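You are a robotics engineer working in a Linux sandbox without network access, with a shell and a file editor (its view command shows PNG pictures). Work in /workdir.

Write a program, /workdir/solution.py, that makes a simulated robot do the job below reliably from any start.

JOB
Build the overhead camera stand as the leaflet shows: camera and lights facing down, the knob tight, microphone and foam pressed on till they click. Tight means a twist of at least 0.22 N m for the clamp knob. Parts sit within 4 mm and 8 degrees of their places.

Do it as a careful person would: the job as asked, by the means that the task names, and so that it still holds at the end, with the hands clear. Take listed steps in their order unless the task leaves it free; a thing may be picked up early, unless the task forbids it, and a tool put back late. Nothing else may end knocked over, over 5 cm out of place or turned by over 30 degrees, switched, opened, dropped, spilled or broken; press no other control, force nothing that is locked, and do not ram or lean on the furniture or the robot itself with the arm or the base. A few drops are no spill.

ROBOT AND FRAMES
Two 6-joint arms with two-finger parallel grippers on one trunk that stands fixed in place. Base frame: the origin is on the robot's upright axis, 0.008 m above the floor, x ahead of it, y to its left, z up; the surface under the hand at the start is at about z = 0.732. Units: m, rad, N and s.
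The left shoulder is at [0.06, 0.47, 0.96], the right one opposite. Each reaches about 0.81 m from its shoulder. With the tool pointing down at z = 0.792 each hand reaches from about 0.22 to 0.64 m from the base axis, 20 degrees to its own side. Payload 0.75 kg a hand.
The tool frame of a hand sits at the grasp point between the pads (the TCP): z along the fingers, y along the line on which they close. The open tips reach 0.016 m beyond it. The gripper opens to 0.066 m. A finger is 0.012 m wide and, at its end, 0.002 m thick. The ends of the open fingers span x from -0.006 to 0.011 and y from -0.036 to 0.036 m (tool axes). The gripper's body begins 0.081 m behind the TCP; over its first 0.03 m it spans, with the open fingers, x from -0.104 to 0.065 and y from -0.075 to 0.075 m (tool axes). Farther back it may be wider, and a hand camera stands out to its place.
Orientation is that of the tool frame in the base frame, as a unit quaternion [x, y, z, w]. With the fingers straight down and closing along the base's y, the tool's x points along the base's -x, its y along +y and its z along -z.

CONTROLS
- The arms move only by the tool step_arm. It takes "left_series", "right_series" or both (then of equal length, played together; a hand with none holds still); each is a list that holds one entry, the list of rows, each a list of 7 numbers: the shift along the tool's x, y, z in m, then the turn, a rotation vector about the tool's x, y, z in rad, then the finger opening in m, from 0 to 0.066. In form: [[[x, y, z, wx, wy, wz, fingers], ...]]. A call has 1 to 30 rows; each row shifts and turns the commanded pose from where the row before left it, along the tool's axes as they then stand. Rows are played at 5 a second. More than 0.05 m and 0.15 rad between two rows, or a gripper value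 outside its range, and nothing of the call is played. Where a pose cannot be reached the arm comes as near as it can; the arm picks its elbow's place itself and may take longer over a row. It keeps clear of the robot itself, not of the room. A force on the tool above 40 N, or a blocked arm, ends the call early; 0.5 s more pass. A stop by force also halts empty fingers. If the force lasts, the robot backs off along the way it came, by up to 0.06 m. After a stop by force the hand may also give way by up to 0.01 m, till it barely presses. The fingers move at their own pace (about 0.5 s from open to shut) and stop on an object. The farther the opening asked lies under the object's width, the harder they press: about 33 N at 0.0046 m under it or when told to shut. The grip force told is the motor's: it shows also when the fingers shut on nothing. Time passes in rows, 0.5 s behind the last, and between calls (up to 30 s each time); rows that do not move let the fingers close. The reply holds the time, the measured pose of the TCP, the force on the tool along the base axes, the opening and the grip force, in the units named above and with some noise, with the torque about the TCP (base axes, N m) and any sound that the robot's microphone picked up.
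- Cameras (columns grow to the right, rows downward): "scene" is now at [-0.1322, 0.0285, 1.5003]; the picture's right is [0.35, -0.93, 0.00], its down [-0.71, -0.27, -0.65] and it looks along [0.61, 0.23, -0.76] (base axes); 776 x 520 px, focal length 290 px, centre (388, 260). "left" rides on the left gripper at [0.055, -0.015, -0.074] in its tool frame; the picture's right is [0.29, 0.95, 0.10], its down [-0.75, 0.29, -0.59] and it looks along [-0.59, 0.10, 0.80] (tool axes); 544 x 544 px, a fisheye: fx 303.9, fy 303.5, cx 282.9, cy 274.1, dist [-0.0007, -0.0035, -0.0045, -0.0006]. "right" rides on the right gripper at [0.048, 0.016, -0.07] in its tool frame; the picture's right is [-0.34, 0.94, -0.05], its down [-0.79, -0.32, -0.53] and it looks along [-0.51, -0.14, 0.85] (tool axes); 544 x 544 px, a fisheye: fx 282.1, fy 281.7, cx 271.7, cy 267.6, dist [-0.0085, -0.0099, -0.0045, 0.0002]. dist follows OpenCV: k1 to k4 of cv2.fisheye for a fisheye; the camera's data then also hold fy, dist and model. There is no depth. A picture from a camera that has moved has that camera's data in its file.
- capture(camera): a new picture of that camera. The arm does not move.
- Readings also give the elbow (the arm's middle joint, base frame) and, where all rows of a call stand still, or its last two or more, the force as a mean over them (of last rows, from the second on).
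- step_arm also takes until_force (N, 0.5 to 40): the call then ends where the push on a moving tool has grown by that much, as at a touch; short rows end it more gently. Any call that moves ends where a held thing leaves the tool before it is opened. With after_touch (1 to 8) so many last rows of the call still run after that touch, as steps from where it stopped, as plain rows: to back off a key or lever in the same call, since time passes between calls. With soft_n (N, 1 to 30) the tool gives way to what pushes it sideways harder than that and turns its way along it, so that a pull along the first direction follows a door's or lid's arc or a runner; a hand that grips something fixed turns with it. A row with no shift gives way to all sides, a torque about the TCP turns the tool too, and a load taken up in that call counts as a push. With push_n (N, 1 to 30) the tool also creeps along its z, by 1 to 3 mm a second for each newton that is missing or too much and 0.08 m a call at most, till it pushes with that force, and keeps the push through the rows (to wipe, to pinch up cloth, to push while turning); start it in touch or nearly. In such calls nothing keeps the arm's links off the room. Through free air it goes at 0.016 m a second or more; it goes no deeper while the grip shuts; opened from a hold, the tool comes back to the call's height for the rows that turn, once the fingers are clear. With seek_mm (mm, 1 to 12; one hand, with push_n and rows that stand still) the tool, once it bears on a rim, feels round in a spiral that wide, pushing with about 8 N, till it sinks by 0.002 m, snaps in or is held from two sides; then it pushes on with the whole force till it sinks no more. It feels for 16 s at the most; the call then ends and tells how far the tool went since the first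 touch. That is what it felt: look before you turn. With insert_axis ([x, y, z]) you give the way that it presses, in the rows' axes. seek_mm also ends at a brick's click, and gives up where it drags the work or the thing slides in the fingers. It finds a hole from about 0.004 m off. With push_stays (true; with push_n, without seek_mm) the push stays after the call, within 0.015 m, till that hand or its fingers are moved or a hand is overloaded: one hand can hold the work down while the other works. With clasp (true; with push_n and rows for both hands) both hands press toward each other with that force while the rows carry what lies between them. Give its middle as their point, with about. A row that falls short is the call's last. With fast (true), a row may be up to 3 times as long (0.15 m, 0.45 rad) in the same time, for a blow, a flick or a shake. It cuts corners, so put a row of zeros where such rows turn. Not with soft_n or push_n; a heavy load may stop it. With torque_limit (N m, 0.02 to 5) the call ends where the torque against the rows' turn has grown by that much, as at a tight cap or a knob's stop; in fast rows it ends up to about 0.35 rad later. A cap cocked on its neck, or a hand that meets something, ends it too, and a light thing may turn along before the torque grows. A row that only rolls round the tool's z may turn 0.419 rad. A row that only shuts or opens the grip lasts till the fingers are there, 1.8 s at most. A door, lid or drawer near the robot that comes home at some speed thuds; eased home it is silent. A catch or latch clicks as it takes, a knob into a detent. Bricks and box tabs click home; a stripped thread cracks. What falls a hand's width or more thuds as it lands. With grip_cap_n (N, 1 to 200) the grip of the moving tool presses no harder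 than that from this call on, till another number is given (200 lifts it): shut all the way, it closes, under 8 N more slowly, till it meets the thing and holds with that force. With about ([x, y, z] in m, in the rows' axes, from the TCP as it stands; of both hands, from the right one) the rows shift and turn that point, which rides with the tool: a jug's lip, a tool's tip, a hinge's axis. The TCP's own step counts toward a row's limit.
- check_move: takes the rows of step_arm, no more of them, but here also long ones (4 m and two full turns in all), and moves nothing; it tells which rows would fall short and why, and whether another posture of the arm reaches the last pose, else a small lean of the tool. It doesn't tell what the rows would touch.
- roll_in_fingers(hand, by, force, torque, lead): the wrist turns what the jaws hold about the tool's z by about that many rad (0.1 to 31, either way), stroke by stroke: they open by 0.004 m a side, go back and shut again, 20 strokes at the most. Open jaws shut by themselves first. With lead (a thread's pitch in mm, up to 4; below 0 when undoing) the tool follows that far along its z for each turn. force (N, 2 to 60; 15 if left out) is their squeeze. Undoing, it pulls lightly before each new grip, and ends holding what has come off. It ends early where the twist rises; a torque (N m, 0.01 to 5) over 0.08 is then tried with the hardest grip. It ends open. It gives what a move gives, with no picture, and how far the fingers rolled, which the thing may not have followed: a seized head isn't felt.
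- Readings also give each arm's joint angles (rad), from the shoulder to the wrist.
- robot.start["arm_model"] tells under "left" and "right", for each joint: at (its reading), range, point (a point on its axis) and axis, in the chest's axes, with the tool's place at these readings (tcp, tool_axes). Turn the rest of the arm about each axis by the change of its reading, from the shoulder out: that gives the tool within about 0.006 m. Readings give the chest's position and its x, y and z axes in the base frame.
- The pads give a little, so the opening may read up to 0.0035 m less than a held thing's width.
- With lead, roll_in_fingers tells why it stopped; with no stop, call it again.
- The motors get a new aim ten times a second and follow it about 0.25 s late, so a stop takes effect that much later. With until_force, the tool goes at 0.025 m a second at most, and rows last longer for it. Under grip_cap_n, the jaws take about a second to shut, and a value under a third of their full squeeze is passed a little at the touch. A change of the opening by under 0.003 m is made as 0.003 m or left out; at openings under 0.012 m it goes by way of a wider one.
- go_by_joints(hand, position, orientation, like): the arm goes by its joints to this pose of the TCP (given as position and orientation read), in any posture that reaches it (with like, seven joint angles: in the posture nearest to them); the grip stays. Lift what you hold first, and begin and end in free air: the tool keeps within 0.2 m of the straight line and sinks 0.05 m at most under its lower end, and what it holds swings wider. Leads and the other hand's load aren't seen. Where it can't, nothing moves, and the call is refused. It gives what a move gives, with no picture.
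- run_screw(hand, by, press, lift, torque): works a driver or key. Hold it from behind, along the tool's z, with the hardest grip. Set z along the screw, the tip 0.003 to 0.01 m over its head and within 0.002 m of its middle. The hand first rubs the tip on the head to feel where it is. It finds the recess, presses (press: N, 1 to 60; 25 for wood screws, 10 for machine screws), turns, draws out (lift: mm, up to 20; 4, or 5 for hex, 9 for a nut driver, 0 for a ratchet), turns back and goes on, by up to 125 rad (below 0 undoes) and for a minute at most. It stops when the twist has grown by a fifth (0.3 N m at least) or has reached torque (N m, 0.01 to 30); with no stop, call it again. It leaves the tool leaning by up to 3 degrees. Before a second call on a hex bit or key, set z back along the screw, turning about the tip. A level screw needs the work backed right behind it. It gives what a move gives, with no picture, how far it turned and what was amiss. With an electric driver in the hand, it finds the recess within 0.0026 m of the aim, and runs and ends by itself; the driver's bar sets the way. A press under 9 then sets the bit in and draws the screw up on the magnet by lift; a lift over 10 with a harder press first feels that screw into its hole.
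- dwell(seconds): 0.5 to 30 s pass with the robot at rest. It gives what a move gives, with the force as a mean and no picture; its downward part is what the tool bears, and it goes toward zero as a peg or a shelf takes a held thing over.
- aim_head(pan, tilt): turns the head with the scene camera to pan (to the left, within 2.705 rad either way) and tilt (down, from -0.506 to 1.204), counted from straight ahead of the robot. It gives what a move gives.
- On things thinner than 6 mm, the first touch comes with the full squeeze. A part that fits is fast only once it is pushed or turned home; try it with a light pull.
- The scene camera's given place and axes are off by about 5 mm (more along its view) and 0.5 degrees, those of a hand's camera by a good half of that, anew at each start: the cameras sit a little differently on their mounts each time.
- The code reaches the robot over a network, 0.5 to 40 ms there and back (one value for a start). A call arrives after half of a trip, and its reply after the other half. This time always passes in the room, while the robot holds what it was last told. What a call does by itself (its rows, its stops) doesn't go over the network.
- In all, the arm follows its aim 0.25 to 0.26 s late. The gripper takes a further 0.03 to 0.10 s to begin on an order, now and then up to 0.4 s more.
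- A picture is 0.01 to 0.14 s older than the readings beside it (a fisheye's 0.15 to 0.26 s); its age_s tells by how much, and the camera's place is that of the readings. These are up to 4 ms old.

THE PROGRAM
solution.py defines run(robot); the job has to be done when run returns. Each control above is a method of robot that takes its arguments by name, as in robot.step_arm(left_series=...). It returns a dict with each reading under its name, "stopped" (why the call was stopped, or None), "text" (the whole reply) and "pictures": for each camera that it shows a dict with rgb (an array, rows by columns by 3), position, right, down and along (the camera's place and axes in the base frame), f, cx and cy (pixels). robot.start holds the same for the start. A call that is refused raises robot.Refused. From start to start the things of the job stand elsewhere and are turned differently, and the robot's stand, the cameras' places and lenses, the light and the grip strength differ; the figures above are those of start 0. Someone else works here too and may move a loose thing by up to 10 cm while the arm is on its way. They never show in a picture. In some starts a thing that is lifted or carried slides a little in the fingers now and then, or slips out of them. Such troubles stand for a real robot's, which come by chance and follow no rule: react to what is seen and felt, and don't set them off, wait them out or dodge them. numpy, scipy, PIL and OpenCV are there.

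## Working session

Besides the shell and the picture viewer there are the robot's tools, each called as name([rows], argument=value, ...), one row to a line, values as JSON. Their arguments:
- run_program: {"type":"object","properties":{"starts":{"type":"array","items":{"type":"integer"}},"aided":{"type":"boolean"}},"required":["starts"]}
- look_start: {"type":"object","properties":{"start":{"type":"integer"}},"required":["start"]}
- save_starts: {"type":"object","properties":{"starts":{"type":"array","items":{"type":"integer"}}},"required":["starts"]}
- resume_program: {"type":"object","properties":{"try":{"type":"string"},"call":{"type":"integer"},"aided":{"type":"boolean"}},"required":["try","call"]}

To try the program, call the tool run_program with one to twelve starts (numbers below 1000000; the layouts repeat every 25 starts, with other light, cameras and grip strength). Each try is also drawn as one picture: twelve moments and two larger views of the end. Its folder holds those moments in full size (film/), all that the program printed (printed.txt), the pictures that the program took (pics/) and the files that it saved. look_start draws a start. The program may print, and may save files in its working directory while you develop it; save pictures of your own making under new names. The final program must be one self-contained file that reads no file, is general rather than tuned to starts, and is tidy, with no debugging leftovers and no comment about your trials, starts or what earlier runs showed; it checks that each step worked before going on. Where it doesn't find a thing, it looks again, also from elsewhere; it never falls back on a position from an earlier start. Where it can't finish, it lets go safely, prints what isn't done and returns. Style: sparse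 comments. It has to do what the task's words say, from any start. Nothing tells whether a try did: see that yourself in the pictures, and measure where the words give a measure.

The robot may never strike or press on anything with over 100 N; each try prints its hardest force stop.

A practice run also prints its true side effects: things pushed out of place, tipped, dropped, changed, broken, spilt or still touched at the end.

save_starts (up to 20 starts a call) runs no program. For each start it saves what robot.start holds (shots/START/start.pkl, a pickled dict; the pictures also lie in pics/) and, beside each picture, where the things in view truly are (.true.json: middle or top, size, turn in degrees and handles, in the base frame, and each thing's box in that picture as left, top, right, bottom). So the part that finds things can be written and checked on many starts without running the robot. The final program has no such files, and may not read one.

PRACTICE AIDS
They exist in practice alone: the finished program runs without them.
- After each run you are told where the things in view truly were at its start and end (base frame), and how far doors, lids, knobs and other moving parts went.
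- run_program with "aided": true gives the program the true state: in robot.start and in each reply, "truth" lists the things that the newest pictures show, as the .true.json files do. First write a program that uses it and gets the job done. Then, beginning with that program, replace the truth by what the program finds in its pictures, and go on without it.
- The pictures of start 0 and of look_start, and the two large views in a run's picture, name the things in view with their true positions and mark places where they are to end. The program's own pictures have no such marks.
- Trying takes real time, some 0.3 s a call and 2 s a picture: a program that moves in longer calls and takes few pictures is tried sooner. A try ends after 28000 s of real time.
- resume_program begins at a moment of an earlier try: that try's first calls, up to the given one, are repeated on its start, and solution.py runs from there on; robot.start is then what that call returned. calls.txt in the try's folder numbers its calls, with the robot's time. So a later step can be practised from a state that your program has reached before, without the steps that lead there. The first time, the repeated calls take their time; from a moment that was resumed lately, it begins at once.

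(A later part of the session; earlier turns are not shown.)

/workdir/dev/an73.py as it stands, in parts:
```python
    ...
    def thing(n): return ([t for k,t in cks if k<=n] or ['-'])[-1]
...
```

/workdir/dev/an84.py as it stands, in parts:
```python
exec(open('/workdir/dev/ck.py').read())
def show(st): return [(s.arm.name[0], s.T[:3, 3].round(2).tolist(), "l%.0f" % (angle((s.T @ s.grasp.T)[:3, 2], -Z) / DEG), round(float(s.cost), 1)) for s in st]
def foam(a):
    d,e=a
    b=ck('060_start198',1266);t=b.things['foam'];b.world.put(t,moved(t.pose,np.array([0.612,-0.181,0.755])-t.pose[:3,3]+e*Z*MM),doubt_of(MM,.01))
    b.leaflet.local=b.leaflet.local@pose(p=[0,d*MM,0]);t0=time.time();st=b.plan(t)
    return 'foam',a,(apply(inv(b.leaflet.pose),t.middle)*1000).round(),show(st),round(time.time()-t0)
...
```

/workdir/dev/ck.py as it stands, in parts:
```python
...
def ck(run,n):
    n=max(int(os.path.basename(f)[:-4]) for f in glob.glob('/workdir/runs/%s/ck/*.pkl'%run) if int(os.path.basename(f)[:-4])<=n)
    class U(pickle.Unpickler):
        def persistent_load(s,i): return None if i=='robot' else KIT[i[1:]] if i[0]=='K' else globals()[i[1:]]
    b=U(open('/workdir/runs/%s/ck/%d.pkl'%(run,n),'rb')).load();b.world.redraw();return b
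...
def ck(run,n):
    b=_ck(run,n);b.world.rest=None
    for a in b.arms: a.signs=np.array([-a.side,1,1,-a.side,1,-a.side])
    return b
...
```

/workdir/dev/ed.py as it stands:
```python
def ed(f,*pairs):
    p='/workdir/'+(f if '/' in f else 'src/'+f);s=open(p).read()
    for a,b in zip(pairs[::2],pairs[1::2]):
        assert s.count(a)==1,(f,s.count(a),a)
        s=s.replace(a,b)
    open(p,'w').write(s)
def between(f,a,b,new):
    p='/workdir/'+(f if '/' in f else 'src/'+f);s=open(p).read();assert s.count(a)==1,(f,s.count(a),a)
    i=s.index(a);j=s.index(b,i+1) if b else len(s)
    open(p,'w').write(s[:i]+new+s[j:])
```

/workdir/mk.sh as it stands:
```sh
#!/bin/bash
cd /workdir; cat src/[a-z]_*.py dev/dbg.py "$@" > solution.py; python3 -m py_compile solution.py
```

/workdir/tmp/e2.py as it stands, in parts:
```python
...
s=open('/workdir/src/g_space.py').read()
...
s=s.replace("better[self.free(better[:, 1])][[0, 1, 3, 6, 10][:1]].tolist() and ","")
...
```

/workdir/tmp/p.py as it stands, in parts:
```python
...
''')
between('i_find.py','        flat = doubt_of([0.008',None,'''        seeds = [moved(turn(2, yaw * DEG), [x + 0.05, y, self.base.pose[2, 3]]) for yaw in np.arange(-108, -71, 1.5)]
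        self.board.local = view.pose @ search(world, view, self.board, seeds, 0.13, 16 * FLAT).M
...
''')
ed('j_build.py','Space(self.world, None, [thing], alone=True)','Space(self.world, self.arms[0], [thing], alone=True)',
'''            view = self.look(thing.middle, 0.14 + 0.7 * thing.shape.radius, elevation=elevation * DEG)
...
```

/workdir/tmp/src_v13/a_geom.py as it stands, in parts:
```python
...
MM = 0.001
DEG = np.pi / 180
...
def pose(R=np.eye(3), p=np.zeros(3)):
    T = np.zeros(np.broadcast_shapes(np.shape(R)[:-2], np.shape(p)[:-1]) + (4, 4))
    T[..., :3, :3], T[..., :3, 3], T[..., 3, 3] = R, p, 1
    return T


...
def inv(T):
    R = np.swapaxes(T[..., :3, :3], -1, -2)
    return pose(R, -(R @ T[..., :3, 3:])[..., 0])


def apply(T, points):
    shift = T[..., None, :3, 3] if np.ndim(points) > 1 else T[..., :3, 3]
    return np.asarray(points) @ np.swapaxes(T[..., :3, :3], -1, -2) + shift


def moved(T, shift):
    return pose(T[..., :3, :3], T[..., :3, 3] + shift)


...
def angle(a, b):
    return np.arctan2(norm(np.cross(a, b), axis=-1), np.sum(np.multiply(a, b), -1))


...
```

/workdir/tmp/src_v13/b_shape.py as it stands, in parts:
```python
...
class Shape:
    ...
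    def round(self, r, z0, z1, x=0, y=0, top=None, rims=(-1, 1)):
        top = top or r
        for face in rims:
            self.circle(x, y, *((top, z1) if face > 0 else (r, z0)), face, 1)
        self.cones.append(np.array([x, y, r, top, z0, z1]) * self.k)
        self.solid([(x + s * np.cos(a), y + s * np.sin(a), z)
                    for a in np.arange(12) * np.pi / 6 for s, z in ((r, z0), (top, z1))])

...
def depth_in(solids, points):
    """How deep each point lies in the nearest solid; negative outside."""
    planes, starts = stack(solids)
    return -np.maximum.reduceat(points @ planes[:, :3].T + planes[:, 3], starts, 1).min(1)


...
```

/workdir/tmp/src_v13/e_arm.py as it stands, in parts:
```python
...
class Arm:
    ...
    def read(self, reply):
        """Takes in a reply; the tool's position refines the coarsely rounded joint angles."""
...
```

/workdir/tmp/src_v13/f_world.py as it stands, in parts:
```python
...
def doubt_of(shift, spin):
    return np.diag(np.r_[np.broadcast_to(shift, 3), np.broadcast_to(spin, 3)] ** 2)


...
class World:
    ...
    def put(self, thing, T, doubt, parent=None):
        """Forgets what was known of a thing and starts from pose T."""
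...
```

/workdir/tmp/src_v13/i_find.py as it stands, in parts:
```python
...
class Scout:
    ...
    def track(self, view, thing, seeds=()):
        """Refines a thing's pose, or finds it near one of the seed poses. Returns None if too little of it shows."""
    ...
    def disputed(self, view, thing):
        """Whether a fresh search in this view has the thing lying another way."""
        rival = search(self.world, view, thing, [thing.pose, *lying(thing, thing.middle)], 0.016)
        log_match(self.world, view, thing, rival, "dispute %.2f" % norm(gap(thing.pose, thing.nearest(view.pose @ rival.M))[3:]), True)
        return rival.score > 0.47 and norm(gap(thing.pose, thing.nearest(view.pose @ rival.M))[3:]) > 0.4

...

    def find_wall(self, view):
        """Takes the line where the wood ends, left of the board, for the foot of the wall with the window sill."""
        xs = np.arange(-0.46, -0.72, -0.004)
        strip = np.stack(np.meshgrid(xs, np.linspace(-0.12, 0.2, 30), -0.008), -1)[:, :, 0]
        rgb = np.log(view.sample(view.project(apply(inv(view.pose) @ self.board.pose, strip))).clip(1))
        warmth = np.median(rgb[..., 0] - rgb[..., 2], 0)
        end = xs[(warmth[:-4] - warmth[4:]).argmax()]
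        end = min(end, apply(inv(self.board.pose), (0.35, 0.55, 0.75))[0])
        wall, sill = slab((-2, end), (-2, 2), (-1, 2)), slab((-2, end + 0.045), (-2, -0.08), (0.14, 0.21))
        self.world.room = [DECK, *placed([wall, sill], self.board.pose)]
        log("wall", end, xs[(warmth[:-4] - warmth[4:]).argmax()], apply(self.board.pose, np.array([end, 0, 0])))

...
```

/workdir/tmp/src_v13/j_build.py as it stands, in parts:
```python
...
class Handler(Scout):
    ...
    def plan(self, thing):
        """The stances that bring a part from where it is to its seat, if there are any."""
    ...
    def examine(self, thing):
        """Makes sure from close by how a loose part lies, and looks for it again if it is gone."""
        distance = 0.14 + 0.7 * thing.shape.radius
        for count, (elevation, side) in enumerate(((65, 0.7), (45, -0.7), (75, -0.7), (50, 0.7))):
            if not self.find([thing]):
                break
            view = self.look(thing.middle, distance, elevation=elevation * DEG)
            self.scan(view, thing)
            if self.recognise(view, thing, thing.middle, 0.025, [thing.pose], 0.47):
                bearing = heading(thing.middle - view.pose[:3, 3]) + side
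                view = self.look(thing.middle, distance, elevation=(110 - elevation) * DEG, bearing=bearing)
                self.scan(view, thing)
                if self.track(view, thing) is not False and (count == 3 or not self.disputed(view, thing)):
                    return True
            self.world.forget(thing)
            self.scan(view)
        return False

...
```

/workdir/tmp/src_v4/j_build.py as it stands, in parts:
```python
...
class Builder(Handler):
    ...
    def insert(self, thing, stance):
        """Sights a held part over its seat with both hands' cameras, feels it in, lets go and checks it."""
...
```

```bash
cd /workdir && python3 - <<'E'
import sys; sys.path.insert(0,'dev')
from ed import ed
ed('j_build.py',
'''                if self.track(view, thing) is not False and (count == 3 or not self.disputed(view, thing)):
                    return True
''','''                if self.track(view, thing) is not False and (count == 3 or not self.disputed(view, thing)):
                    self.correct_leaflet(thing)
                    return True
''')
ed('i_find.py',
'''    def find_wall(self, view):
''','''    def correct_leaflet(self, thing):
        """A part that seems to reach into the leaflet shows that the leaflet stands farther back."""
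        overlap = depth_in(self.leaflet.solids, apply(thing.pose, thing.shape.points)).max()
        if 0 < overlap < 0.03:
            self.leaflet.local = self.leaflet.local @ pose(p=(overlap + 2 * MM) * Y)

    def find_wall(self, view):
''')
E
./mk.sh dev/main.py; cat dev/data.py | head -20
cat > dev/an85.py <<'E'
exec(open('/workdir/dev/ck.py').read())
def show(st): return [(s.arm.name[0], s.T[:3, 3].round(2).tolist(), "l%.0f" % (angle((s.T @ s.grasp.T)[:3, 2], -Z) / DEG), round(float(s.cost), 1)) for s in st]
def foam(a):
    d,e=a
    b=ck('060_start198',1266);t=b.things['foam'];b.world.put(t,moved(t.pose,np.array([0.612,-0.181,0.755])-t.pose[:3,3]+e*Z*MM),doubt_of(MM,.01))
    L=b.leaflet.local.copy()
    b.leaflet.local=b.leaflet.local@pose(p=[0,d*MM,0]);t0=time.time()
    ov=depth_in(b.leaflet.solids, apply(t.pose, t.shape.points)).max()
    b.correct_leaflet(t)
    st=b.plan(t)
    return 'foam',a,round(ov/MM,1),round((inv(L)@b.leaflet.local)[1,3]/MM,1),(apply(inv(b.leaflet.pose),t.middle)*1000).round(),show(st),round(time.time()-t0)
import multiprocessing as mp
with mp.Pool(2) as p:
    for o in p.imap(foam,[(0,0),(-10,0),(-15,0),(-20,0),(-30,0),(-45,0)]): print(*o)
E
python3 dev/an85.py
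```

```text
exec(open('/workdir/dev/lib.py').read())
NAMES={'stand base':'base','post':'post','lamp yoke':'yoke','spacer block':'spacer','boom':'boom','washer':'washer','counterweight':'weight','camera':'camera','puck light':'first light','spare battery':'battery','clamp knob':'knob','microphone':'microphone','foam windshield':'foam'}
STARTS=[1,7,10,11,14,22,23,24,30,34]
def raw(st): return pickle.load(open('/workdir/runs/016_start%d/views.pkl'%st,'rb'))
def mont(ims,size,name='/workdir/tmp/a.png',tags=None,W=1500):
    ims=[cv2.resize(np.ascontiguousarray(i),size,interpolation=cv2.INTER_AREA) for i in ims];c=min(len(ims),W//size[0])
    for i,t in zip(ims,tags or []): cv2.putText(i,str(t),(3,13),0,.42,(255,255,0),1,cv2.LINE_AA)
    while len(ims)%c: ims.append(ims[0]*0)
    cv2.imwrite(name,np.vstack([np.hstack(ims[i:i+c]) for i in range(0,len(ims),c)])[...,::-1])
class FakeRobot:
    def __init__(s,st): s.start=pickle.load(open('/workdir/runs/016_start%d/rec.pkl'%st,'rb'))[2]
def setup(st):
    d=raw(st);r=FakeRobot(st);arms={n:Arm(r,n,k) for n,k in(('left',1),('right',-1))}
    T={n:Thing(n,KIT[n]) for n in KIT};w=World(r,list(arms.values()),list(T.values()));w.scale=d['scale'];w.redraw()
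    for n,a in arms.items(): a.__dict__.update(d['arms'][n]);a.q=a.home
    w.P[:49,:49]=d['P'][:49,:49];w.put(T['base'],d['base'],doubt_of(.001,.003));w.table_height=d['base'][2,3]-.008
    V=[]
    for v in d['views']:
        a=arms[v['arm']];a.q=v['q'];a.width=v['width'];x=View(v['picture'],a);x.tag={'puck':'first light','puck2':'second light'}.get(v['tag'],v['tag']);x.rgb=v['picture']['rgb'];V.append(x);a.q=a.home
    tr={}
foam (0, 0) -1.9 0.0 [155. -12.  12.] [('r', [0.61, -0.18, 0.76], 'l42', 8.4), ('r', [0.41, -0.18, 0.75], 'l58', 8.6), ('r', [0.41, -0.18, 0.75], 'l15', 1.2), ('r', [0.4, 0.01, 0.97], 'l79', 6.7)] 28
foam (-10, 0) 5.9 -2.1 [155. -10.  12.] [('r', [0.61, -0.18, 0.76], 'l42', 8.4), ('r', [0.41, -0.18, 0.75], 'l58', 8.6), ('r', [0.41, -0.18, 0.75], 'l15', 1.2), ('r', [0.4, 0.01, 0.97], 'l79', 6.7)] 26
foam (-15, 0) 9.4 -3.6 [155.  -9.  12.] [('r', [0.61, -0.18, 0.76], 'l42', 8.3), ('r', [0.41, -0.18, 0.75], 'l58', 8.6), ('r', [0.41, -0.18, 0.75], 'l15', 1.2), ('r', [0.4, 0.01, 0.97], 'l79', 6.7)] 26
foam (-20, 0) 9.9 -8.1 [155.  -4.  12.] [('r', [0.61, -0.18, 0.76], 'l53', 9.3), ('r', [0.38, -0.05, 0.76], 'l53', 8.6), ('r', [0.38, -0.05, 0.76], 'l41', 8.6), ('r', [0.4, 0.01, 0.97], 'l50', 2.7)] 28
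foam (-30, 0) 11.8 -16.2 [155.   4.  12.] [] 3
foam (-45, 0) 25.4 -17.6 [155.   5.  12.] [] 3
```

```bash
cd /workdir && python3 - <<'E'
import sys; sys.path.insert(0,'dev')
from ed import ed
ed('i_find.py',
'''        overlap = depth_in(self.leaflet.solids, apply(thing.pose, thing.shape.points)).max()
        if 0 < overlap < 0.03:
            self.leaflet.local = self.leaflet.local @ pose(p=(overlap + 2 * MM) * Y)
''','''        points = apply(inv(self.leaflet.pose) @ thing.pose, thing.shape.points)
        for back in np.outer(np.arange(0, 36, 2) * MM, Y):
            if depth_in(self.leaflet.shape.solids, points - back).max() < 0:
                self.leaflet.local = self.leaflet.local @ pose(p=back)
                return
''')
E
./mk.sh dev/main.py; python3 dev/an85.py; python3 dev/final.py /workdir/solution.py; python3 -c "
import ast;ast.parse(open('/workdir/solution.py').read())"; head -30 solution.py; grep -n "open(\|pickle\|print(" solution.py; df -h /workdir | tail -1
```

```text
foam (0, 0) -1.9 0.0 [155. -12.  12.] [('r', [0.61, -0.18, 0.76], 'l42', 8.4), ('r', [0.41, -0.18, 0.75], 'l58', 8.6), ('r', [0.41, -0.18, 0.75], 'l15', 1.2), ('r', [0.4, 0.01, 0.97], 'l79', 6.7)] 27
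foam (-10, 0) 5.9 -2.0 [155. -10.  12.] [('r', [0.61, -0.18, 0.76], 'l42', 8.4), ('r', [0.41, -0.18, 0.75], 'l58', 8.6), ('r', [0.41, -0.18, 0.75], 'l15', 1.2), ('r', [0.4, 0.01, 0.97], 'l79', 6.7)] 26
foam (-15, 0) 9.4 -1.0 [155. -11.  12.] [('r', [0.61, -0.18, 0.76], 'l42', 8.4), ('r', [0.41, -0.18, 0.75], 'l58', 8.6), ('r', [0.41, -0.18, 0.75], 'l15', 1.2), ('r', [0.4, 0.01, 0.97], 'l79', 6.7)] 27
foam (-20, 0) 9.9 -2.0 [155. -10.  12.] [('r', [0.61, -0.18, 0.76], 'l42', 8.4), ('r', [0.41, -0.18, 0.75], 'l58', 8.6), ('r', [0.41, -0.18, 0.75], 'l15', 1.2), ('r', [0.4, 0.01, 0.97], 'l79', 6.7)] 27
foam (-30, 0) 11.8 -2.0 [155. -10.  12.] [('r', [0.61, -0.18, 0.76], 'l42', 8.4), ('r', [0.41, -0.18, 0.75], 'l58', 8.6), ('r', [0.41, -0.18, 0.75], 'l15', 1.2), ('r', [0.4, 0.01, 0.97], 'l79', 6.7)] 25
foam (-45, 0) 25.4 -45.0 [155.  33.  12.] [] 3
2430 lines; longest 128 ; over 120: 26
"""Builds the overhead camera stand.

The parts are found by colour and located by fitting their edges in the hand cameras' pictures. One Kalman
filter holds their poses together with the arms' joint offsets, the camera mounts and the kit's size.
Each part is then picked (and regripped if need be), sighted over its seat, lowered by feel and checked.
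"""
import contextlib
import functools
import heapq
import itertools

import cv2
import numpy as np
from scipy.spatial import ConvexHull
from scipy.spatial.transform import Rotation

MM = 0.001
DEG = np.pi / 180
X, Y, Z = np.eye(3)
norm = np.linalg.norm


class Trouble(Exception):
    """A step did not work."""


# ---------------------------------------------------------------- geometry

def unit(v):
    v = np.asarray(v, float)
2427:        print(f"Stopped: {trouble}.")
2430:    print("Not done: " + ", ".join(left) + "." if left else "The stand is built.")
/dev/vda        252G  5.7G   76G   7% /
```

```bash
cd /workdir && cp -r src tmp/src_v14 && cp solution.py tmp/final_v14.py && rm -f tmp/resume.json
```

```text
(no output)
```

run_program(starts=[213,214,215,216,217,219,220,221,222,223,224,227])

```text
start 213: the program ran to its end; ended at 1971 s after 1342 calls; force stops 0; side effects: none; picture: runs/061_start213/film.png
truly, at the start (base frame, m): stand base middle [0.373, -0.02, 0.773], turned -97.0 degrees; post middle [0.553, -0.032, 0.75], turned 41.0 degrees; lamp yoke middle [0.652, 0.304, 0.752], turned 97.0 degrees; spacer block middle [0.37, 0.237, 0.747], turned 161.0 degrees; boom middle [0.416, -0.168, 0.762], turned -84.0 degrees; washer middle [0.448, 0.228, 0.748], turned -113.0 degrees; counterweight middle [0.307, 0.13, 0.746], turned -102.0 degrees; camera middle [0.445, -0.318, 0.754], turned -160.0 degrees; puck light middle [0.415, 0.432, 0.751], turned -33.0 degrees; puck light middle [0.586, 0.144, 0.754], turned -93.0 degrees; spare battery middle [0.544, -0.279, 0.749], turned -134.0 degrees; clamp knob middle [0.5, 0.022, 0.75], turned -28.0 degrees; microphone middle [0.396, -0.237, 0.749], turned 21.0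 degrees; foam windshield middle [0.324, -0.353, 0.752], turned 132.0 degrees; camera stand board middle [0.46, -0.004, 0.74], turned -96.0 degrees
truly, at the end (base frame, m): stand base middle [0.374, -0.02, 0.773], turned -97.0 degrees; post middle [0.434, -0.027, 0.862], turned 83.0 degrees; lamp yoke middle [0.393, -0.021, 0.911], turned -97.0 degrees; spacer block middle [0.434, -0.026, 0.929], turned -7.0 degrees; boom middle [0.407, -0.023, 0.951], turned -98.0 degrees; washer middle [0.434, -0.027, 0.959], turned 72.0 degrees; counterweight middle [0.488, -0.035, 0.953], turned 36.0 degrees; camera middle [0.336, -0.013, 0.951], turned -98.0 degrees; puck light middle [0.371, 0.061, 0.911], turned -98.0 degrees; puck light middle [0.35, -0.095, 0.912], turned -171.0 degrees; spare battery middle [0.428, -0.087, 0.761], turned -97.0 degrees; clamp knob middle [0.433, -0.026, 0.97], turned 26.0 degrees; microphone middle [0.386, -0.02, 0.963], turned -101.0 degrees; foam windshield middle [0.386, -0.02, 0.983], turned 49.0 degrees
The stand is built.

start 214: the program ran to its end; ended at 2089 s after 1379 calls; force stops 0; side effects: none; picture: runs/061_start214/film.png
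truly, at the start (base frame, m): stand base middle [0.417, 0.077, 0.79], turned -82.0 degrees; post middle [0.564, 0.078, 0.767], turned -77.0 degrees; lamp yoke middle [0.578, 0.361, 0.773], turned -32.0 degrees; spacer block middle [0.389, 0.323, 0.764], turned -106.0 degrees; boom middle [0.388, -0.095, 0.778], turned -85.0 degrees; washer middle [0.432, 0.29, 0.765], turned 102.0 degrees; counterweight middle [0.278, 0.124, 0.758], turned 26.0 degrees; camera middle [0.401, -0.257, 0.771], turned 9.0 degrees; puck light middle [0.357, 0.207, 0.771], turned 99.0 degrees; puck light middle [0.28, 0.424, 0.768], turned 97.0 degrees; spare battery middle [0.569, -0.248, 0.766], turned 24.0 degrees; clamp knob middle [0.618, 0.197, 0.767], turned -141.0 degrees; microphone middle [0.494, -0.314, 0.766], turned 121.0 degrees; foam windshield middle [0.596, 0.019, 0.769], turned 13.0 degrees; camera stand board middle [0.461, 0.061, 0.757], turned -91.0 degrees
truly, at the end (base frame, m): stand base middle [0.417, 0.077, 0.79], turned -82.0 degrees; post middle [0.476, 0.084, 0.878], turned 8.0 degrees; lamp yoke middle [0.436, 0.079, 0.925], turned -83.0 degrees; spacer block middle [0.476, 0.084, 0.943], turned 7.0 degrees; boom middle [0.45, 0.081, 0.965], turned -83.0 degrees; washer middle [0.476, 0.084, 0.973], turned -151.0 degrees; counterweight middle [0.53, 0.091, 0.967], turned 46.0 degrees; camera middle [0.38, 0.072, 0.965], turned -82.0 degrees; puck light middle [0.414, -0.003, 0.926], turned 126.0 degrees; puck light middle [0.394, 0.152, 0.926], turned 156.0 degrees; spare battery middle [0.485, 0.025, 0.779], turned -82.0 degrees; clamp knob middle [0.476, 0.084, 0.984], turned -154.0 degrees; microphone middle [0.429, 0.078, 0.977], turned -73.0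 degrees; foam windshield middle [0.429, 0.078, 0.996], turned 20.0 degrees
The stand is built.

start 215: the program ran to its end; ended at 1921 s after 1334 calls; force stops 0; side effects: none; picture: runs/061_start215/film.png
truly, at the start (base frame, m): stand base middle [0.394, 0.08, 0.792], turned -97.0 degrees; post middle [0.523, 0.101, 0.768], turned -77.0 degrees; lamp yoke middle [0.47, 0.379, 0.776], turned -58.0 degrees; spacer block middle [0.58, 0.137, 0.765], turned 174.0 degrees; boom middle [0.511, -0.276, 0.774], turned -175.0 degrees; washer middle [0.395, 0.322, 0.766], turned 97.0 degrees; counterweight middle [0.335, 0.251, 0.767], turned -7.0 degrees; camera middle [0.57, -0.122, 0.772], turned 10.0 degrees; puck light middle [0.298, 0.321, 0.772], turned -134.0 degrees; puck light middle [0.301, 0.434, 0.772], turned -124.0 degrees; spare battery middle [0.303, -0.184, 0.767], turned -80.0 degrees; clamp knob middle [0.599, 0.412, 0.76], turned 143.0 degrees; microphone middle [0.478, -0.125, 0.767], turned 59.0 degrees; foam windshield middle [0.359, -0.221, 0.77], turned -150.0 degrees; camera stand board middle [0.434, 0.092, 0.758], turned -88.0 degrees
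truly, at the end (base frame, m): stand base middle [0.394, 0.08, 0.792], turned -97.0 degrees; post middle [0.454, 0.073, 0.88], turned -7.0 degrees; lamp yoke middle [0.413, 0.078, 0.929], turned -97.0 degrees; spacer block middle [0.454, 0.073, 0.947], turned 172.0 degrees; boom middle [0.427, 0.077, 0.97], turned -98.0 degrees; washer middle [0.454, 0.073, 0.978], turned -92.0 degrees; counterweight middle [0.508, 0.066, 0.972], turned 104.0 degrees; camera middle [0.356, 0.087, 0.97], turned -98.0 degrees; puck light middle [0.37, 0.004, 0.93], turned -21.0 degrees; puck light middle [0.391, 0.161, 0.929], turned -27.0 degrees; spare battery middle [0.447, 0.012, 0.781], turned 83.0 degrees; clamp knob middle [0.453, 0.074, 0.989], turned -76.0 degrees; microphone middle [0.406, 0.08, 0.981], turned -86.0 degrees; foam windshield middle [0.406, 0.08, 1.001], turned 9.0 degrees
The stand is built.

start 216: the program ran to its end; ended at 1746 s after 1168 calls; force stops 0; side effects: none; picture: runs/061_start216/film.png
truly, at the start (base frame, m): stand base middle [0.404, 0.071, 0.783], turned -79.0 degrees; post middle [0.548, 0.054, 0.76], turned -49.0 degrees; lamp yoke middle [0.537, 0.342, 0.766], turned -121.0 degrees; spacer block middle [0.587, 0.128, 0.757], turned 159.0 degrees; boom middle [0.448, -0.304, 0.766], turned 17.0 degrees; washer middle [0.409, 0.289, 0.759], turned -85.0 degrees; counterweight middle [0.393, 0.412, 0.759], turned -149.0 degrees; camera middle [0.564, -0.329, 0.758], turned -174.0 degrees; puck light middle [0.303, 0.289, 0.764], turned 68.0 degrees; puck light middle [0.564, 0.204, 0.764], turned -134.0 degrees; spare battery middle [0.309, -0.168, 0.759], turned 10.0 degrees; clamp knob middle [0.385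, 0.2, 0.76], turned 169.0 degrees; microphone middle [0.319, -0.231, 0.759], turned 99.0 degrees; foam windshield middle [0.322, -0.062, 0.762], turned -6.0 degrees; camera stand board middle [0.453, 0.062, 0.751], turned -88.0 degrees; camera stand leaflet middle [0.763, 0.131, 0.869], turned -80.0 degrees
truly, at the end (base frame, m): stand base middle [0.404, 0.071, 0.783], turned -79.0 degrees; post middle [0.462, 0.082, 0.869], turned 11.0 degrees; lamp yoke middle [0.423, 0.075, 0.916], turned -79.0 degrees; spacer block middle [0.462, 0.082, 0.934], turned 101.0 degrees; boom middle [0.436, 0.077, 0.956], turned -79.0 degrees; washer middle [0.462, 0.082, 0.963], turned 112.0 degrees; counterweight middle [0.514, 0.092, 0.957], turned 94.0 degrees; camera middle [0.368, 0.065, 0.956], turned -79.0 degrees; puck light middle [0.376, 0.143, 0.917], turned 124.0 degrees; puck light middle [0.406, -0.007, 0.917], turned -154.0 degrees; spare battery middle [0.475, 0.024, 0.772], turned -78.0 degrees; clamp knob middle [0.461, 0.082, 0.974], turned 172.0 degrees; microphone middle [0.416, 0.074, 0.967], turned -62.0 degrees; foam windshield middle [0.416, 0.074, 0.986], turned -16.0 degrees
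The stand is built.

start 217: the program ran to its end; ended at 2145 s after 1417 calls; force stops 0; side effects: none; picture: runs/061_start217/film.png
truly, at the start (base frame, m): stand base middle [0.464, 0.063, 0.779], turned -95.0 degrees; post middle [0.611, 0.022, 0.756], turned 53.0 degrees; lamp yoke middle [0.62, 0.307, 0.764], turned -95.0 degrees; spacer block middle [0.388, 0.261, 0.753], turned 79.0 degrees; boom middle [0.426, -0.287, 0.762], turned 85.0 degrees; washer middle [0.505, 0.282, 0.755], turned 69.0 degrees; counterweight middle [0.45, 0.215, 0.755], turned 80.0 degrees; camera middle [0.316, -0.183, 0.755], turned -4.0 degrees; puck light middle [0.433, -0.098, 0.76], turned -39.0 degrees; puck light middle [0.323, 0.068, 0.752], turned 113.0 degrees; spare battery middle [0.497, -0.193, 0.755], turned 88.0 degrees; clamp knob middle [0.502, 0.37, 0.756], turned 45.0 degrees; microphone middle [0.596, -0.302, 0.755], turned 168.0 degrees; foam windshield middle [0.619, -0.128, 0.759], turned 21.0 degrees; camera stand board middle [0.516, 0.058, 0.747], turned -95.0 degrees
truly, at the end (base frame, m): stand base middle [0.464, 0.063, 0.779], turned -95.0 degrees; post middle [0.522, 0.058, 0.865], turned -6.0 degrees; lamp yoke middle [0.482, 0.062, 0.912], turned -96.0 degrees; spacer block middle [0.522, 0.058, 0.929], turned 174.0 degrees; boom middle [0.496, 0.06, 0.951], turned -96.0 degrees; washer middle [0.521, 0.058, 0.958], turned -134.0 degrees; counterweight middle [0.574, 0.053, 0.952], turned -140.0 degrees; camera middle [0.427, 0.068, 0.951], turned -96.0 degrees; puck light middle [0.444, -0.011, 0.913], turned -45.0 degrees; puck light middle [0.458, 0.141, 0.912], turned 39.0 degrees; spare battery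 middle [0.517, -0.001, 0.77], turned 85.0 degrees; clamp knob middle [0.521, 0.058, 0.969], turned 104.0 degrees; microphone middle [0.476, 0.063, 0.962], turned -85.0 degrees; foam windshield middle [0.476, 0.063, 0.981], turned -70.0 degrees
The stand is built.

start 219: the program ran to its end; ended at 2234 s after 1477 calls; force stops 0; side effects: none; picture: runs/061_start219/film.png
truly, at the start (base frame, m): stand base middle [0.473, -0.016, 0.777], turned -98.0 degrees; post middle [0.61, -0.03, 0.754], turned 45.0 degrees; lamp yoke middle [0.624, 0.297, 0.76], turned 102.0 degrees; spacer block middle [0.344, -0.074, 0.743], turned -129.0 degrees; boom middle [0.477, -0.164, 0.766], turned 79.0 degrees; washer middle [0.495, 0.225, 0.752], turned -79.0 degrees; counterweight middle [0.38, 0.141, 0.753], turned 83.0 degrees; camera middle [0.476, -0.257, 0.758], turned 50.0 degrees; puck light middle [0.525, 0.177, 0.758], turned 16.0 degrees; puck light middle [0.383, 0.408, 0.75], turned -179.0 degrees; spare battery middle [0.665, -0.293, 0.752], turned 41.0 degrees; clamp knob middle [0.525, 0.333, 0.754], turned -93.0 degrees; microphone middle [0.608, -0.382, 0.753], turned 101.0 degrees; foam windshield middle [0.502, -0.375, 0.756], turned 40.0 degrees; camera stand board middle [0.521, 0.002, 0.745], turned -92.0 degrees
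truly, at the end (base frame, m): stand base middle [0.473, -0.016, 0.777], turned -98.0 degrees; post middle [0.531, -0.024, 0.862], turned -8.0 degrees; lamp yoke middle [0.492, -0.019, 0.909], turned -98.0 degrees; spacer block middle [0.531, -0.025, 0.926], turned -99.0 degrees; boom middle [0.505, -0.021, 0.948], turned -99.0 degrees; washer middle [0.531, -0.025, 0.955], turned -110.0 degrees; counterweight middle [0.583, -0.032, 0.949], turned 102.0 degrees; camera middle [0.437, -0.01, 0.948], turned -98.0 degrees; puck light middle [0.471, 0.061, 0.91], turned -37.0 degrees; puck light middle [0.45, -0.089, 0.909], turned 59.0 degrees; spare battery middle [0.524, -0.083, 0.766], turned 82.0 degrees; clamp knob middle [0.53, -0.025, 0.966], turned -46.0 degrees; microphone middle [0.485, -0.018, 0.959], turned -56.0 degrees; foam windshield middle [0.485, -0.018, 0.978], turned 46.0 degrees
The stand is built.

start 220: the program ran to its end; ended at 2638 s after 1714 calls; force stops 0; side effects: none; picture: runs/061_start220/film.png
truly, at the start (base frame, m): stand base middle [0.487, -0.027, 0.779], turned -94.0 degrees; post middle [0.632, -0.048, 0.756], turned 59.0 degrees; lamp yoke middle [0.651, 0.212, 0.764], turned 88.0 degrees; spacer block middle [0.522, 0.333, 0.753], turned 85.0 degrees; boom middle [0.45, -0.218, 0.766], turned 103.0 degrees; washer middle [0.533, 0.196, 0.754], turned -95.0 degrees; counterweight middle [0.461, 0.343, 0.755], turned -9.0 degrees; camera middle [0.531, -0.39, 0.76], turned 136.0 degrees; puck light middle [0.474, 0.14, 0.76], turned 74.0 degrees; puck light middle [0.449, 0.187, 0.76], turned 156.0 degrees; spare battery middle [0.351, -0.366, 0.755], turned 82.0 degrees; clamp knob middle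 [0.553, 0.269, 0.756], turned -45.0 degrees; microphone middle [0.444, -0.32, 0.755], turned -124.0 degrees; foam windshield middle [0.648, -0.19, 0.758], turned -167.0 degrees; camera stand board middle [0.53, -0.038, 0.746], turned -98.0 degrees
truly, at the end (base frame, m): stand base middle [0.487, -0.027, 0.779], turned -94.0 degrees; post middle [0.547, -0.031, 0.868], turned 86.0 degrees; lamp yoke middle [0.506, -0.027, 0.916], turned -94.0 degrees; spacer block middle [0.547, -0.031, 0.934], turned -5.0 degrees; boom middle [0.52, -0.029, 0.957], turned -95.0 degrees; washer middle [0.547, -0.031, 0.964], turned -74.0 degrees; counterweight middle [0.601, -0.036, 0.958], turned -164.0 degrees; camera middle [0.449, -0.022, 0.957], turned -95.0 degrees; puck light middle [0.467, -0.103, 0.917], turned 159.0 degrees; puck light middle [0.48, 0.054, 0.917], turned 92.0 degrees; spare battery middle [0.544, -0.092, 0.768], turned 87.0 degrees; clamp knob middle [0.547, -0.031, 0.976], turned 161.0 degrees; microphone middle [0.5, -0.027, 0.968], turned -85.0 degrees; foam windshield middle [0.499, -0.027, 0.988], turned 174.0 degrees
The stand is built.

start 221: the program ran to its end; ended at 1843 s after 1238 calls; force stops 0; side effects: none; picture: runs/061_start221/film.png
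truly, at the start (base frame, m): stand base middle [0.384, 0.086, 0.779], turned -89.0 degrees; post middle [0.532, 0.063, 0.756], turned -43.0 degrees; lamp yoke middle [0.566, 0.39, 0.757], turned -146.0 degrees; spacer block middle [0.574, 0.182, 0.753], turned -55.0 degrees; boom middle [0.446, -0.091, 0.768], turned -86.0 degrees; washer middle [0.4, 0.295, 0.754], turned -90.0 degrees; counterweight middle [0.275, 0.127, 0.751], turned -114.0 degrees; camera middle [0.593, -0.099, 0.76], turned 151.0 degrees; puck light middle [0.365, 0.462, 0.756], turned -21.0 degrees; puck light middle [0.309, 0.238, 0.759], turned -145.0 degrees; spare battery middle [0.313, -0.174, 0.755], turned 19.0 degrees; clamp knob middle [0.301, 0.457, 0.748], turned -146.0 degrees; microphone middle [0.557, -0.281, 0.755], turned -178.0 degrees; foam windshield middle [0.625, 0.041, 0.75], turned -98.0 degrees; camera stand board middle [0.451, 0.07, 0.746], turned -86.0 degrees
truly, at the end (base frame, m): stand base middle [0.384, 0.086, 0.779], turned -89.0 degrees; post middle [0.443, 0.087, 0.865], turned 1.0 degrees; lamp yoke middle [0.403, 0.086, 0.912], turned -89.0 degrees; spacer block middle [0.443, 0.087, 0.929], turned -89.0 degrees; boom middle [0.417, 0.087, 0.951], turned -90.0 degrees; washer middle [0.443, 0.086, 0.958], turned 128.0 degrees; counterweight middle [0.496, 0.087, 0.953], turned -36.0 degrees; camera middle [0.347, 0.087, 0.951], turned -90.0 degrees; puck light middle [0.372, 0.009, 0.912], turned 167.0 degrees; puck light middle [0.37, 0.162, 0.912], turned 36.0 degrees; spare battery middle [0.446, 0.028, 0.769], turned -89.0 degrees; clamp knob middle [0.442, 0.087, 0.969], turned -26.0 degrees; microphone middle [0.397, 0.087, 0.962], turned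 -98.0 degrees; foam windshield middle [0.396, 0.087, 0.981], turned -17.0 degrees
The stand is built.

start 222: the program ran to its end; ended at 1965 s after 1243 calls; force stops 0; side effects: none; picture: runs/061_start222/film.png
truly, at the start (base frame, m): stand base middle [0.456, 0.103, 0.791], turned -1.0 degrees; post middle [0.585, 0.06, 0.767], turned -56.0 degrees; lamp yoke middle [0.606, 0.414, 0.774], turned 101.0 degrees; spacer block middle [0.344, 0.257, 0.761], turned -10.0 degrees; boom middle [0.488, -0.099, 0.78], turned -92.0 degrees; washer middle [0.48, 0.302, 0.766], turned 78.0 degrees; counterweight middle [0.491, 0.431, 0.766], turned 22.0 degrees; camera middle [0.324, -0.16, 0.767], turned 13.0 degrees; puck light middle [0.346, 0.329, 0.767], turned 93.0 degrees; puck light middle [0.335, 0.389, 0.763], turned -22.0 degrees; spare battery middle [0.434, -0.279, 0.766], turned -125.0 degrees; clamp knob middle [0.436, 0.347, 0.767], turned 115.0 degrees; microphone middle [0.615, -0.297, 0.766], turned -175.0 degrees; foam windshield middle [0.636, -0.138, 0.77], turned -91.0 degrees; camera stand board middle [0.506, 0.07, 0.758], turned -92.0 degrees
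truly, at the end (base frame, m): stand base middle [0.457, 0.102, 0.791], turned -1.0 degrees; post middle [0.458, 0.162, 0.877], turned -91.0 degrees; lamp yoke middle [0.458, 0.121, 0.925], turned -1.0 degrees; spacer block middle [0.459, 0.161, 0.943], turned 89.0 degrees; boom middle [0.458, 0.135, 0.965], turned -2.0 degrees; counterweight middle [0.46, 0.215, 0.966], turned 132.0 degrees; camera middle [0.456, 0.065, 0.964], turned -2.0 degrees; puck light middle [0.534, 0.087, 0.925], turned -169.0 degrees; puck light middle [0.38, 0.09, 0.926], turned -43.0 degrees; spare battery middle [0.519, 0.161, 0.779], turned -1.0 degrees; clamp knob middle [0.459, 0.161, 0.983], turned 71.0 degrees; microphone middle [0.458, 0.115, 0.976], turned -99.0 degrees; foam windshield middle [0.458, 0.114, 0.995], turned -107.0 degrees
The stand is built.

start 223: the program ran to its end; ended at 2039 s after 1365 calls; force stops 0; side effects: none; picture: runs/061_start223/film.png
truly, at the start (base frame, m): stand base middle [0.392, 0.011, 0.773], turned -94.0 degrees; post middle [0.512, -0.025, 0.75], turned -63.0 degrees; lamp yoke middle [0.55, 0.246, 0.757], turned -96.0 degrees; spacer block middle [0.453, 0.16, 0.747], turned -99.0 degrees; boom middle [0.347, -0.217, 0.759], turned -71.0 degrees; washer middle [0.432, 0.222, 0.748], turned -102.0 degrees; counterweight middle [0.298, 0.276, 0.745], turned -2.0 degrees; camera middle [0.443, -0.389, 0.754], turned 134.0 degrees; puck light middle [0.425, 0.382, 0.753], turned -48.0 degrees; puck light middle [0.327, 0.189, 0.753], turned 41.0 degrees; spare battery middle [0.522, -0.321, 0.749], turned -1.0 degrees; clamp knob middle [0.619, 0.049, 0.744], turned -162.0 degrees; microphone middle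 [0.579, -0.123, 0.748], turned -94.0 degrees; foam windshield middle [0.618, -0.18, 0.744], turned -8.0 degrees; camera stand board middle [0.439, -0.01, 0.74], turned -96.0 degrees; camera stand leaflet middle [0.756, -0.056, 0.868], turned -101.0 degrees
truly, at the end (base frame, m): stand base middle [0.393, 0.011, 0.773], turned -94.0 degrees; post middle [0.453, 0.007, 0.861], turned 86.0 degrees; lamp yoke middle [0.412, 0.01, 0.91], turned -94.0 degrees; spacer block middle [0.452, 0.007, 0.928], turned -95.0 degrees; boom middle [0.426, 0.01, 0.95], turned -95.0 degrees; washer middle [0.452, 0.007, 0.958], turned 34.0 degrees; counterweight middle [0.507, 0.003, 0.952], turned 153.0 degrees; camera middle [0.355, 0.017, 0.95], turned -95.0 degrees; puck light middle [0.372, -0.065, 0.911], turned 173.0 degrees; puck light middle [0.385, 0.091, 0.91], turned -128.0 degrees; spare battery middle [0.45, -0.054, 0.762], turned 86.0 degrees; clamp knob middle [0.452, 0.008, 0.969], turned -153.0 degrees; microphone middle [0.405, 0.012, 0.961], turned -179.0 degrees; foam windshield middle [0.405, 0.012, 0.981], turned -18.0 degrees
The stand is built.

start 224: the program ran to its end; ended at 2119 s after 1435 calls; force stops 0; side effects: none; picture: runs/061_start224/film.png
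truly, at the start (base frame, m): stand base middle [0.405, -0.08, 0.784], turned 78.0 degrees; post middle [0.551, -0.133, 0.76], turned 37.0 degrees; lamp yoke middle [0.58, 0.146, 0.768], turned -97.0 degrees; spacer block middle [0.445, -0.236, 0.757], turned 0.0 degrees; boom middle [0.562, -0.421, 0.766], turned 6.0 degrees; washer middle [0.46, 0.125, 0.759], turned 85.0 degrees; counterweight middle [0.416, 0.266, 0.759], turned 0.0 degrees; camera middle [0.308, -0.408, 0.767], turned -79.0 degrees; puck light middle [0.47, 0.272, 0.764], turned 165.0 degrees; puck light middle [0.679, 0.301, 0.757], turned 21.0 degrees; spare battery middle [0.456, -0.323, 0.759], turned 17.0 degrees; clamp knob middle [0.386, 0.189, 0.76], turned -118.0 degrees; microphone middle [0.384, -0.403, 0.759], turned 129.0 degrees; foam windshield middle [0.562, -0.3, 0.763], turned -139.0 degrees; camera stand board middle [0.467, -0.102, 0.751], turned -97.0 degrees
truly, at the end (base frame, m): stand base middle [0.404, -0.082, 0.784], turned 79.0 degrees; post middle [0.346, -0.07, 0.87], turned 169.0 degrees; lamp yoke middle [0.386, -0.078, 0.917], turned 78.0 degrees; spacer block middle [0.347, -0.07, 0.935], turned -102.0 degrees; boom middle [0.372, -0.075, 0.957], turned 78.0 degrees; washer middle [0.347, -0.07, 0.965], turned -153.0 degrees; counterweight middle [0.295, -0.06, 0.959], turned 116.0 degrees; camera middle [0.441, -0.09, 0.957], turned 78.0 degrees; puck light middle [0.434, -0.009, 0.918], turned -71.0 degrees; puck light middle [0.403, -0.16, 0.918], turned -27.0 degrees; spare battery middle [0.357, -0.011, 0.772], turned -101.0 degrees; clamp knob middle [0.347, -0.07, 0.976], turned -138.0 degrees; microphone middle [0.392, -0.079, 0.968], turned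 -109.0 degrees; foam windshield middle [0.393, -0.079, 0.988], turned -18.0 degrees
The stand is built.

start 227: the program ran to its end; ended at 2049 s after 1397 calls; force stops 0; side effects: none; picture: runs/061_start227/film.png
truly, at the start (base frame, m): stand base middle [0.43, 0.05, 0.79], turned -96.0 degrees; post middle [0.574, 0.066, 0.767], turned 59.0 degrees; lamp yoke middle [0.552, 0.285, 0.772], turned 120.0 degrees; spacer block middle [0.375, 0.3, 0.764], turned 179.0 degrees; boom middle [0.372, -0.092, 0.78], turned -80.0 degrees; washer middle [0.416, 0.297, 0.765], turned 124.0 degrees; counterweight middle [0.367, 0.229, 0.766], turned 82.0 degrees; camera middle [0.6, -0.163, 0.771], turned -173.0 degrees; puck light middle [0.347, 0.379, 0.771], turned 118.0 degrees; puck light middle [0.287, 0.064, 0.763], turned -178.0 degrees; spare battery middle [0.341, -0.223, 0.766], turned 83.0 degrees; clamp knob middle [0.309, 0.427, 0.767], turned 147.0 degrees; microphone middle [0.425, -0.292, 0.766], turned -87.0 degrees; foam windshield middle [0.51, -0.129, 0.769], turned -72.0 degrees; camera stand board middle [0.469, 0.076, 0.758], turned -86.0 degrees
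truly, at the end (base frame, m): stand base middle [0.43, 0.051, 0.79], turned -97.0 degrees; post middle [0.489, 0.044, 0.876], turned -7.0 degrees; lamp yoke middle [0.449, 0.049, 0.923], turned -97.0 degrees; spacer block middle [0.488, 0.044, 0.941], turned -7.0 degrees; boom middle [0.462, 0.047, 0.963], turned -97.0 degrees; washer middle [0.488, 0.044, 0.97], turned -46.0 degrees; counterweight middle [0.541, 0.037, 0.965], turned 180.0 degrees; camera middle [0.393, 0.056, 0.963], turned -97.0 degrees; puck light middle [0.426, 0.129, 0.924], turned 170.0 degrees; puck light middle [0.407, -0.024, 0.924], turned -161.0 degrees; spare battery middle [0.482, -0.015, 0.78], turned 84.0 degrees; clamp knob middle [0.488, 0.044, 0.981], turned 21.0 degrees; microphone middle [0.442, 0.05, 0.974], turned -90.0 degrees; foam windshield middle [0.442, 0.05, 0.993], turned -80.0 degrees
The stand is built.
```

```bash
cd /workdir; cat dev/ends.py; python3 dev/ends.py '061*' 0,6 a; python3 dev/ends.py '061*' 6,12 b; ls runs/061_start213 | head; head -5 runs/061_start213/calls.txt | cut -c1-400; for r in runs/061*; do echo $r $(grep -ci click $r/calls.txt) $(grep -ci thud $r/calls.txt); done
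```

```text
import sys,glob,os,cv2,numpy as np,json
ims=[]
for r in sorted(glob.glob('/workdir/runs/'+sys.argv[1]),key=lambda r:int(r.split('start')[1]))[slice(*eval(sys.argv[2])) if len(sys.argv)>2 else slice(None)]:
    for c in('left','right'):
        F=sorted(glob.glob(r+'/pics/*_%s.png'%c),key=lambda f:int(os.path.basename(f).split('_')[0]))
        best=None
        for f in F[-4:]:
            im=cv2.imread(f);b,g,rr=np.moveaxis(im.astype(float),2,0)
            m=(b>1.5*rr+10)|(g>1.4*rr+10)&(g>1.2*b)|(rr>2.6*g+10)
            m[:60]=m[-60:]=0;m[:,:60]=m[:,-60:]=0
            if best is None or m.sum()>=.9*best[0]: best=m.sum(),im,m
        _,im,m=best;v,u=np.nonzero(m);c0=np.clip([int(np.mean(np.percentile(u,[3,97]))),int(np.mean(np.percentile(v,[1,99])))],190,354)
        im=(255*(im[c0[1]-190:c0[1]+190,c0[0]-190:c0[0]+190]/255.)**.75).astype('u1');cv2.putText(im,r.split('start')[1]+c[0],(4,18),0,.6,(0,255,255),2);ims.append(im)
while len(ims)%4: ims.append(ims[0]*0)
cv2.imwrite('/workdir/tmp/%s.png'%(sys.argv[3] if len(sys.argv)>3 else 'a'),np.vstack([np.hstack(ims[i:i+4]) for i in range(0,len(ims),4)]))
calls.txt
film
film.png
pics
printed.txt
solution.py
1 0.8 s go_by_joints
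2 3.5 s step_arm
3 4.2 s go_by_joints
4 5.0 s go_by_joints
5 8.3 s step_arm
runs/061_start213 0 0
runs/061_start214 0 0
runs/061_start215 0 0
runs/061_start216 0 0
runs/061_start217 0 0
runs/061_start219 0 0
runs/061_start220 0 0
runs/061_start221 0 0
runs/061_start222 0 0
runs/061_start223 0 0
runs/061_start224 0 0
runs/061_start227 0 0
```

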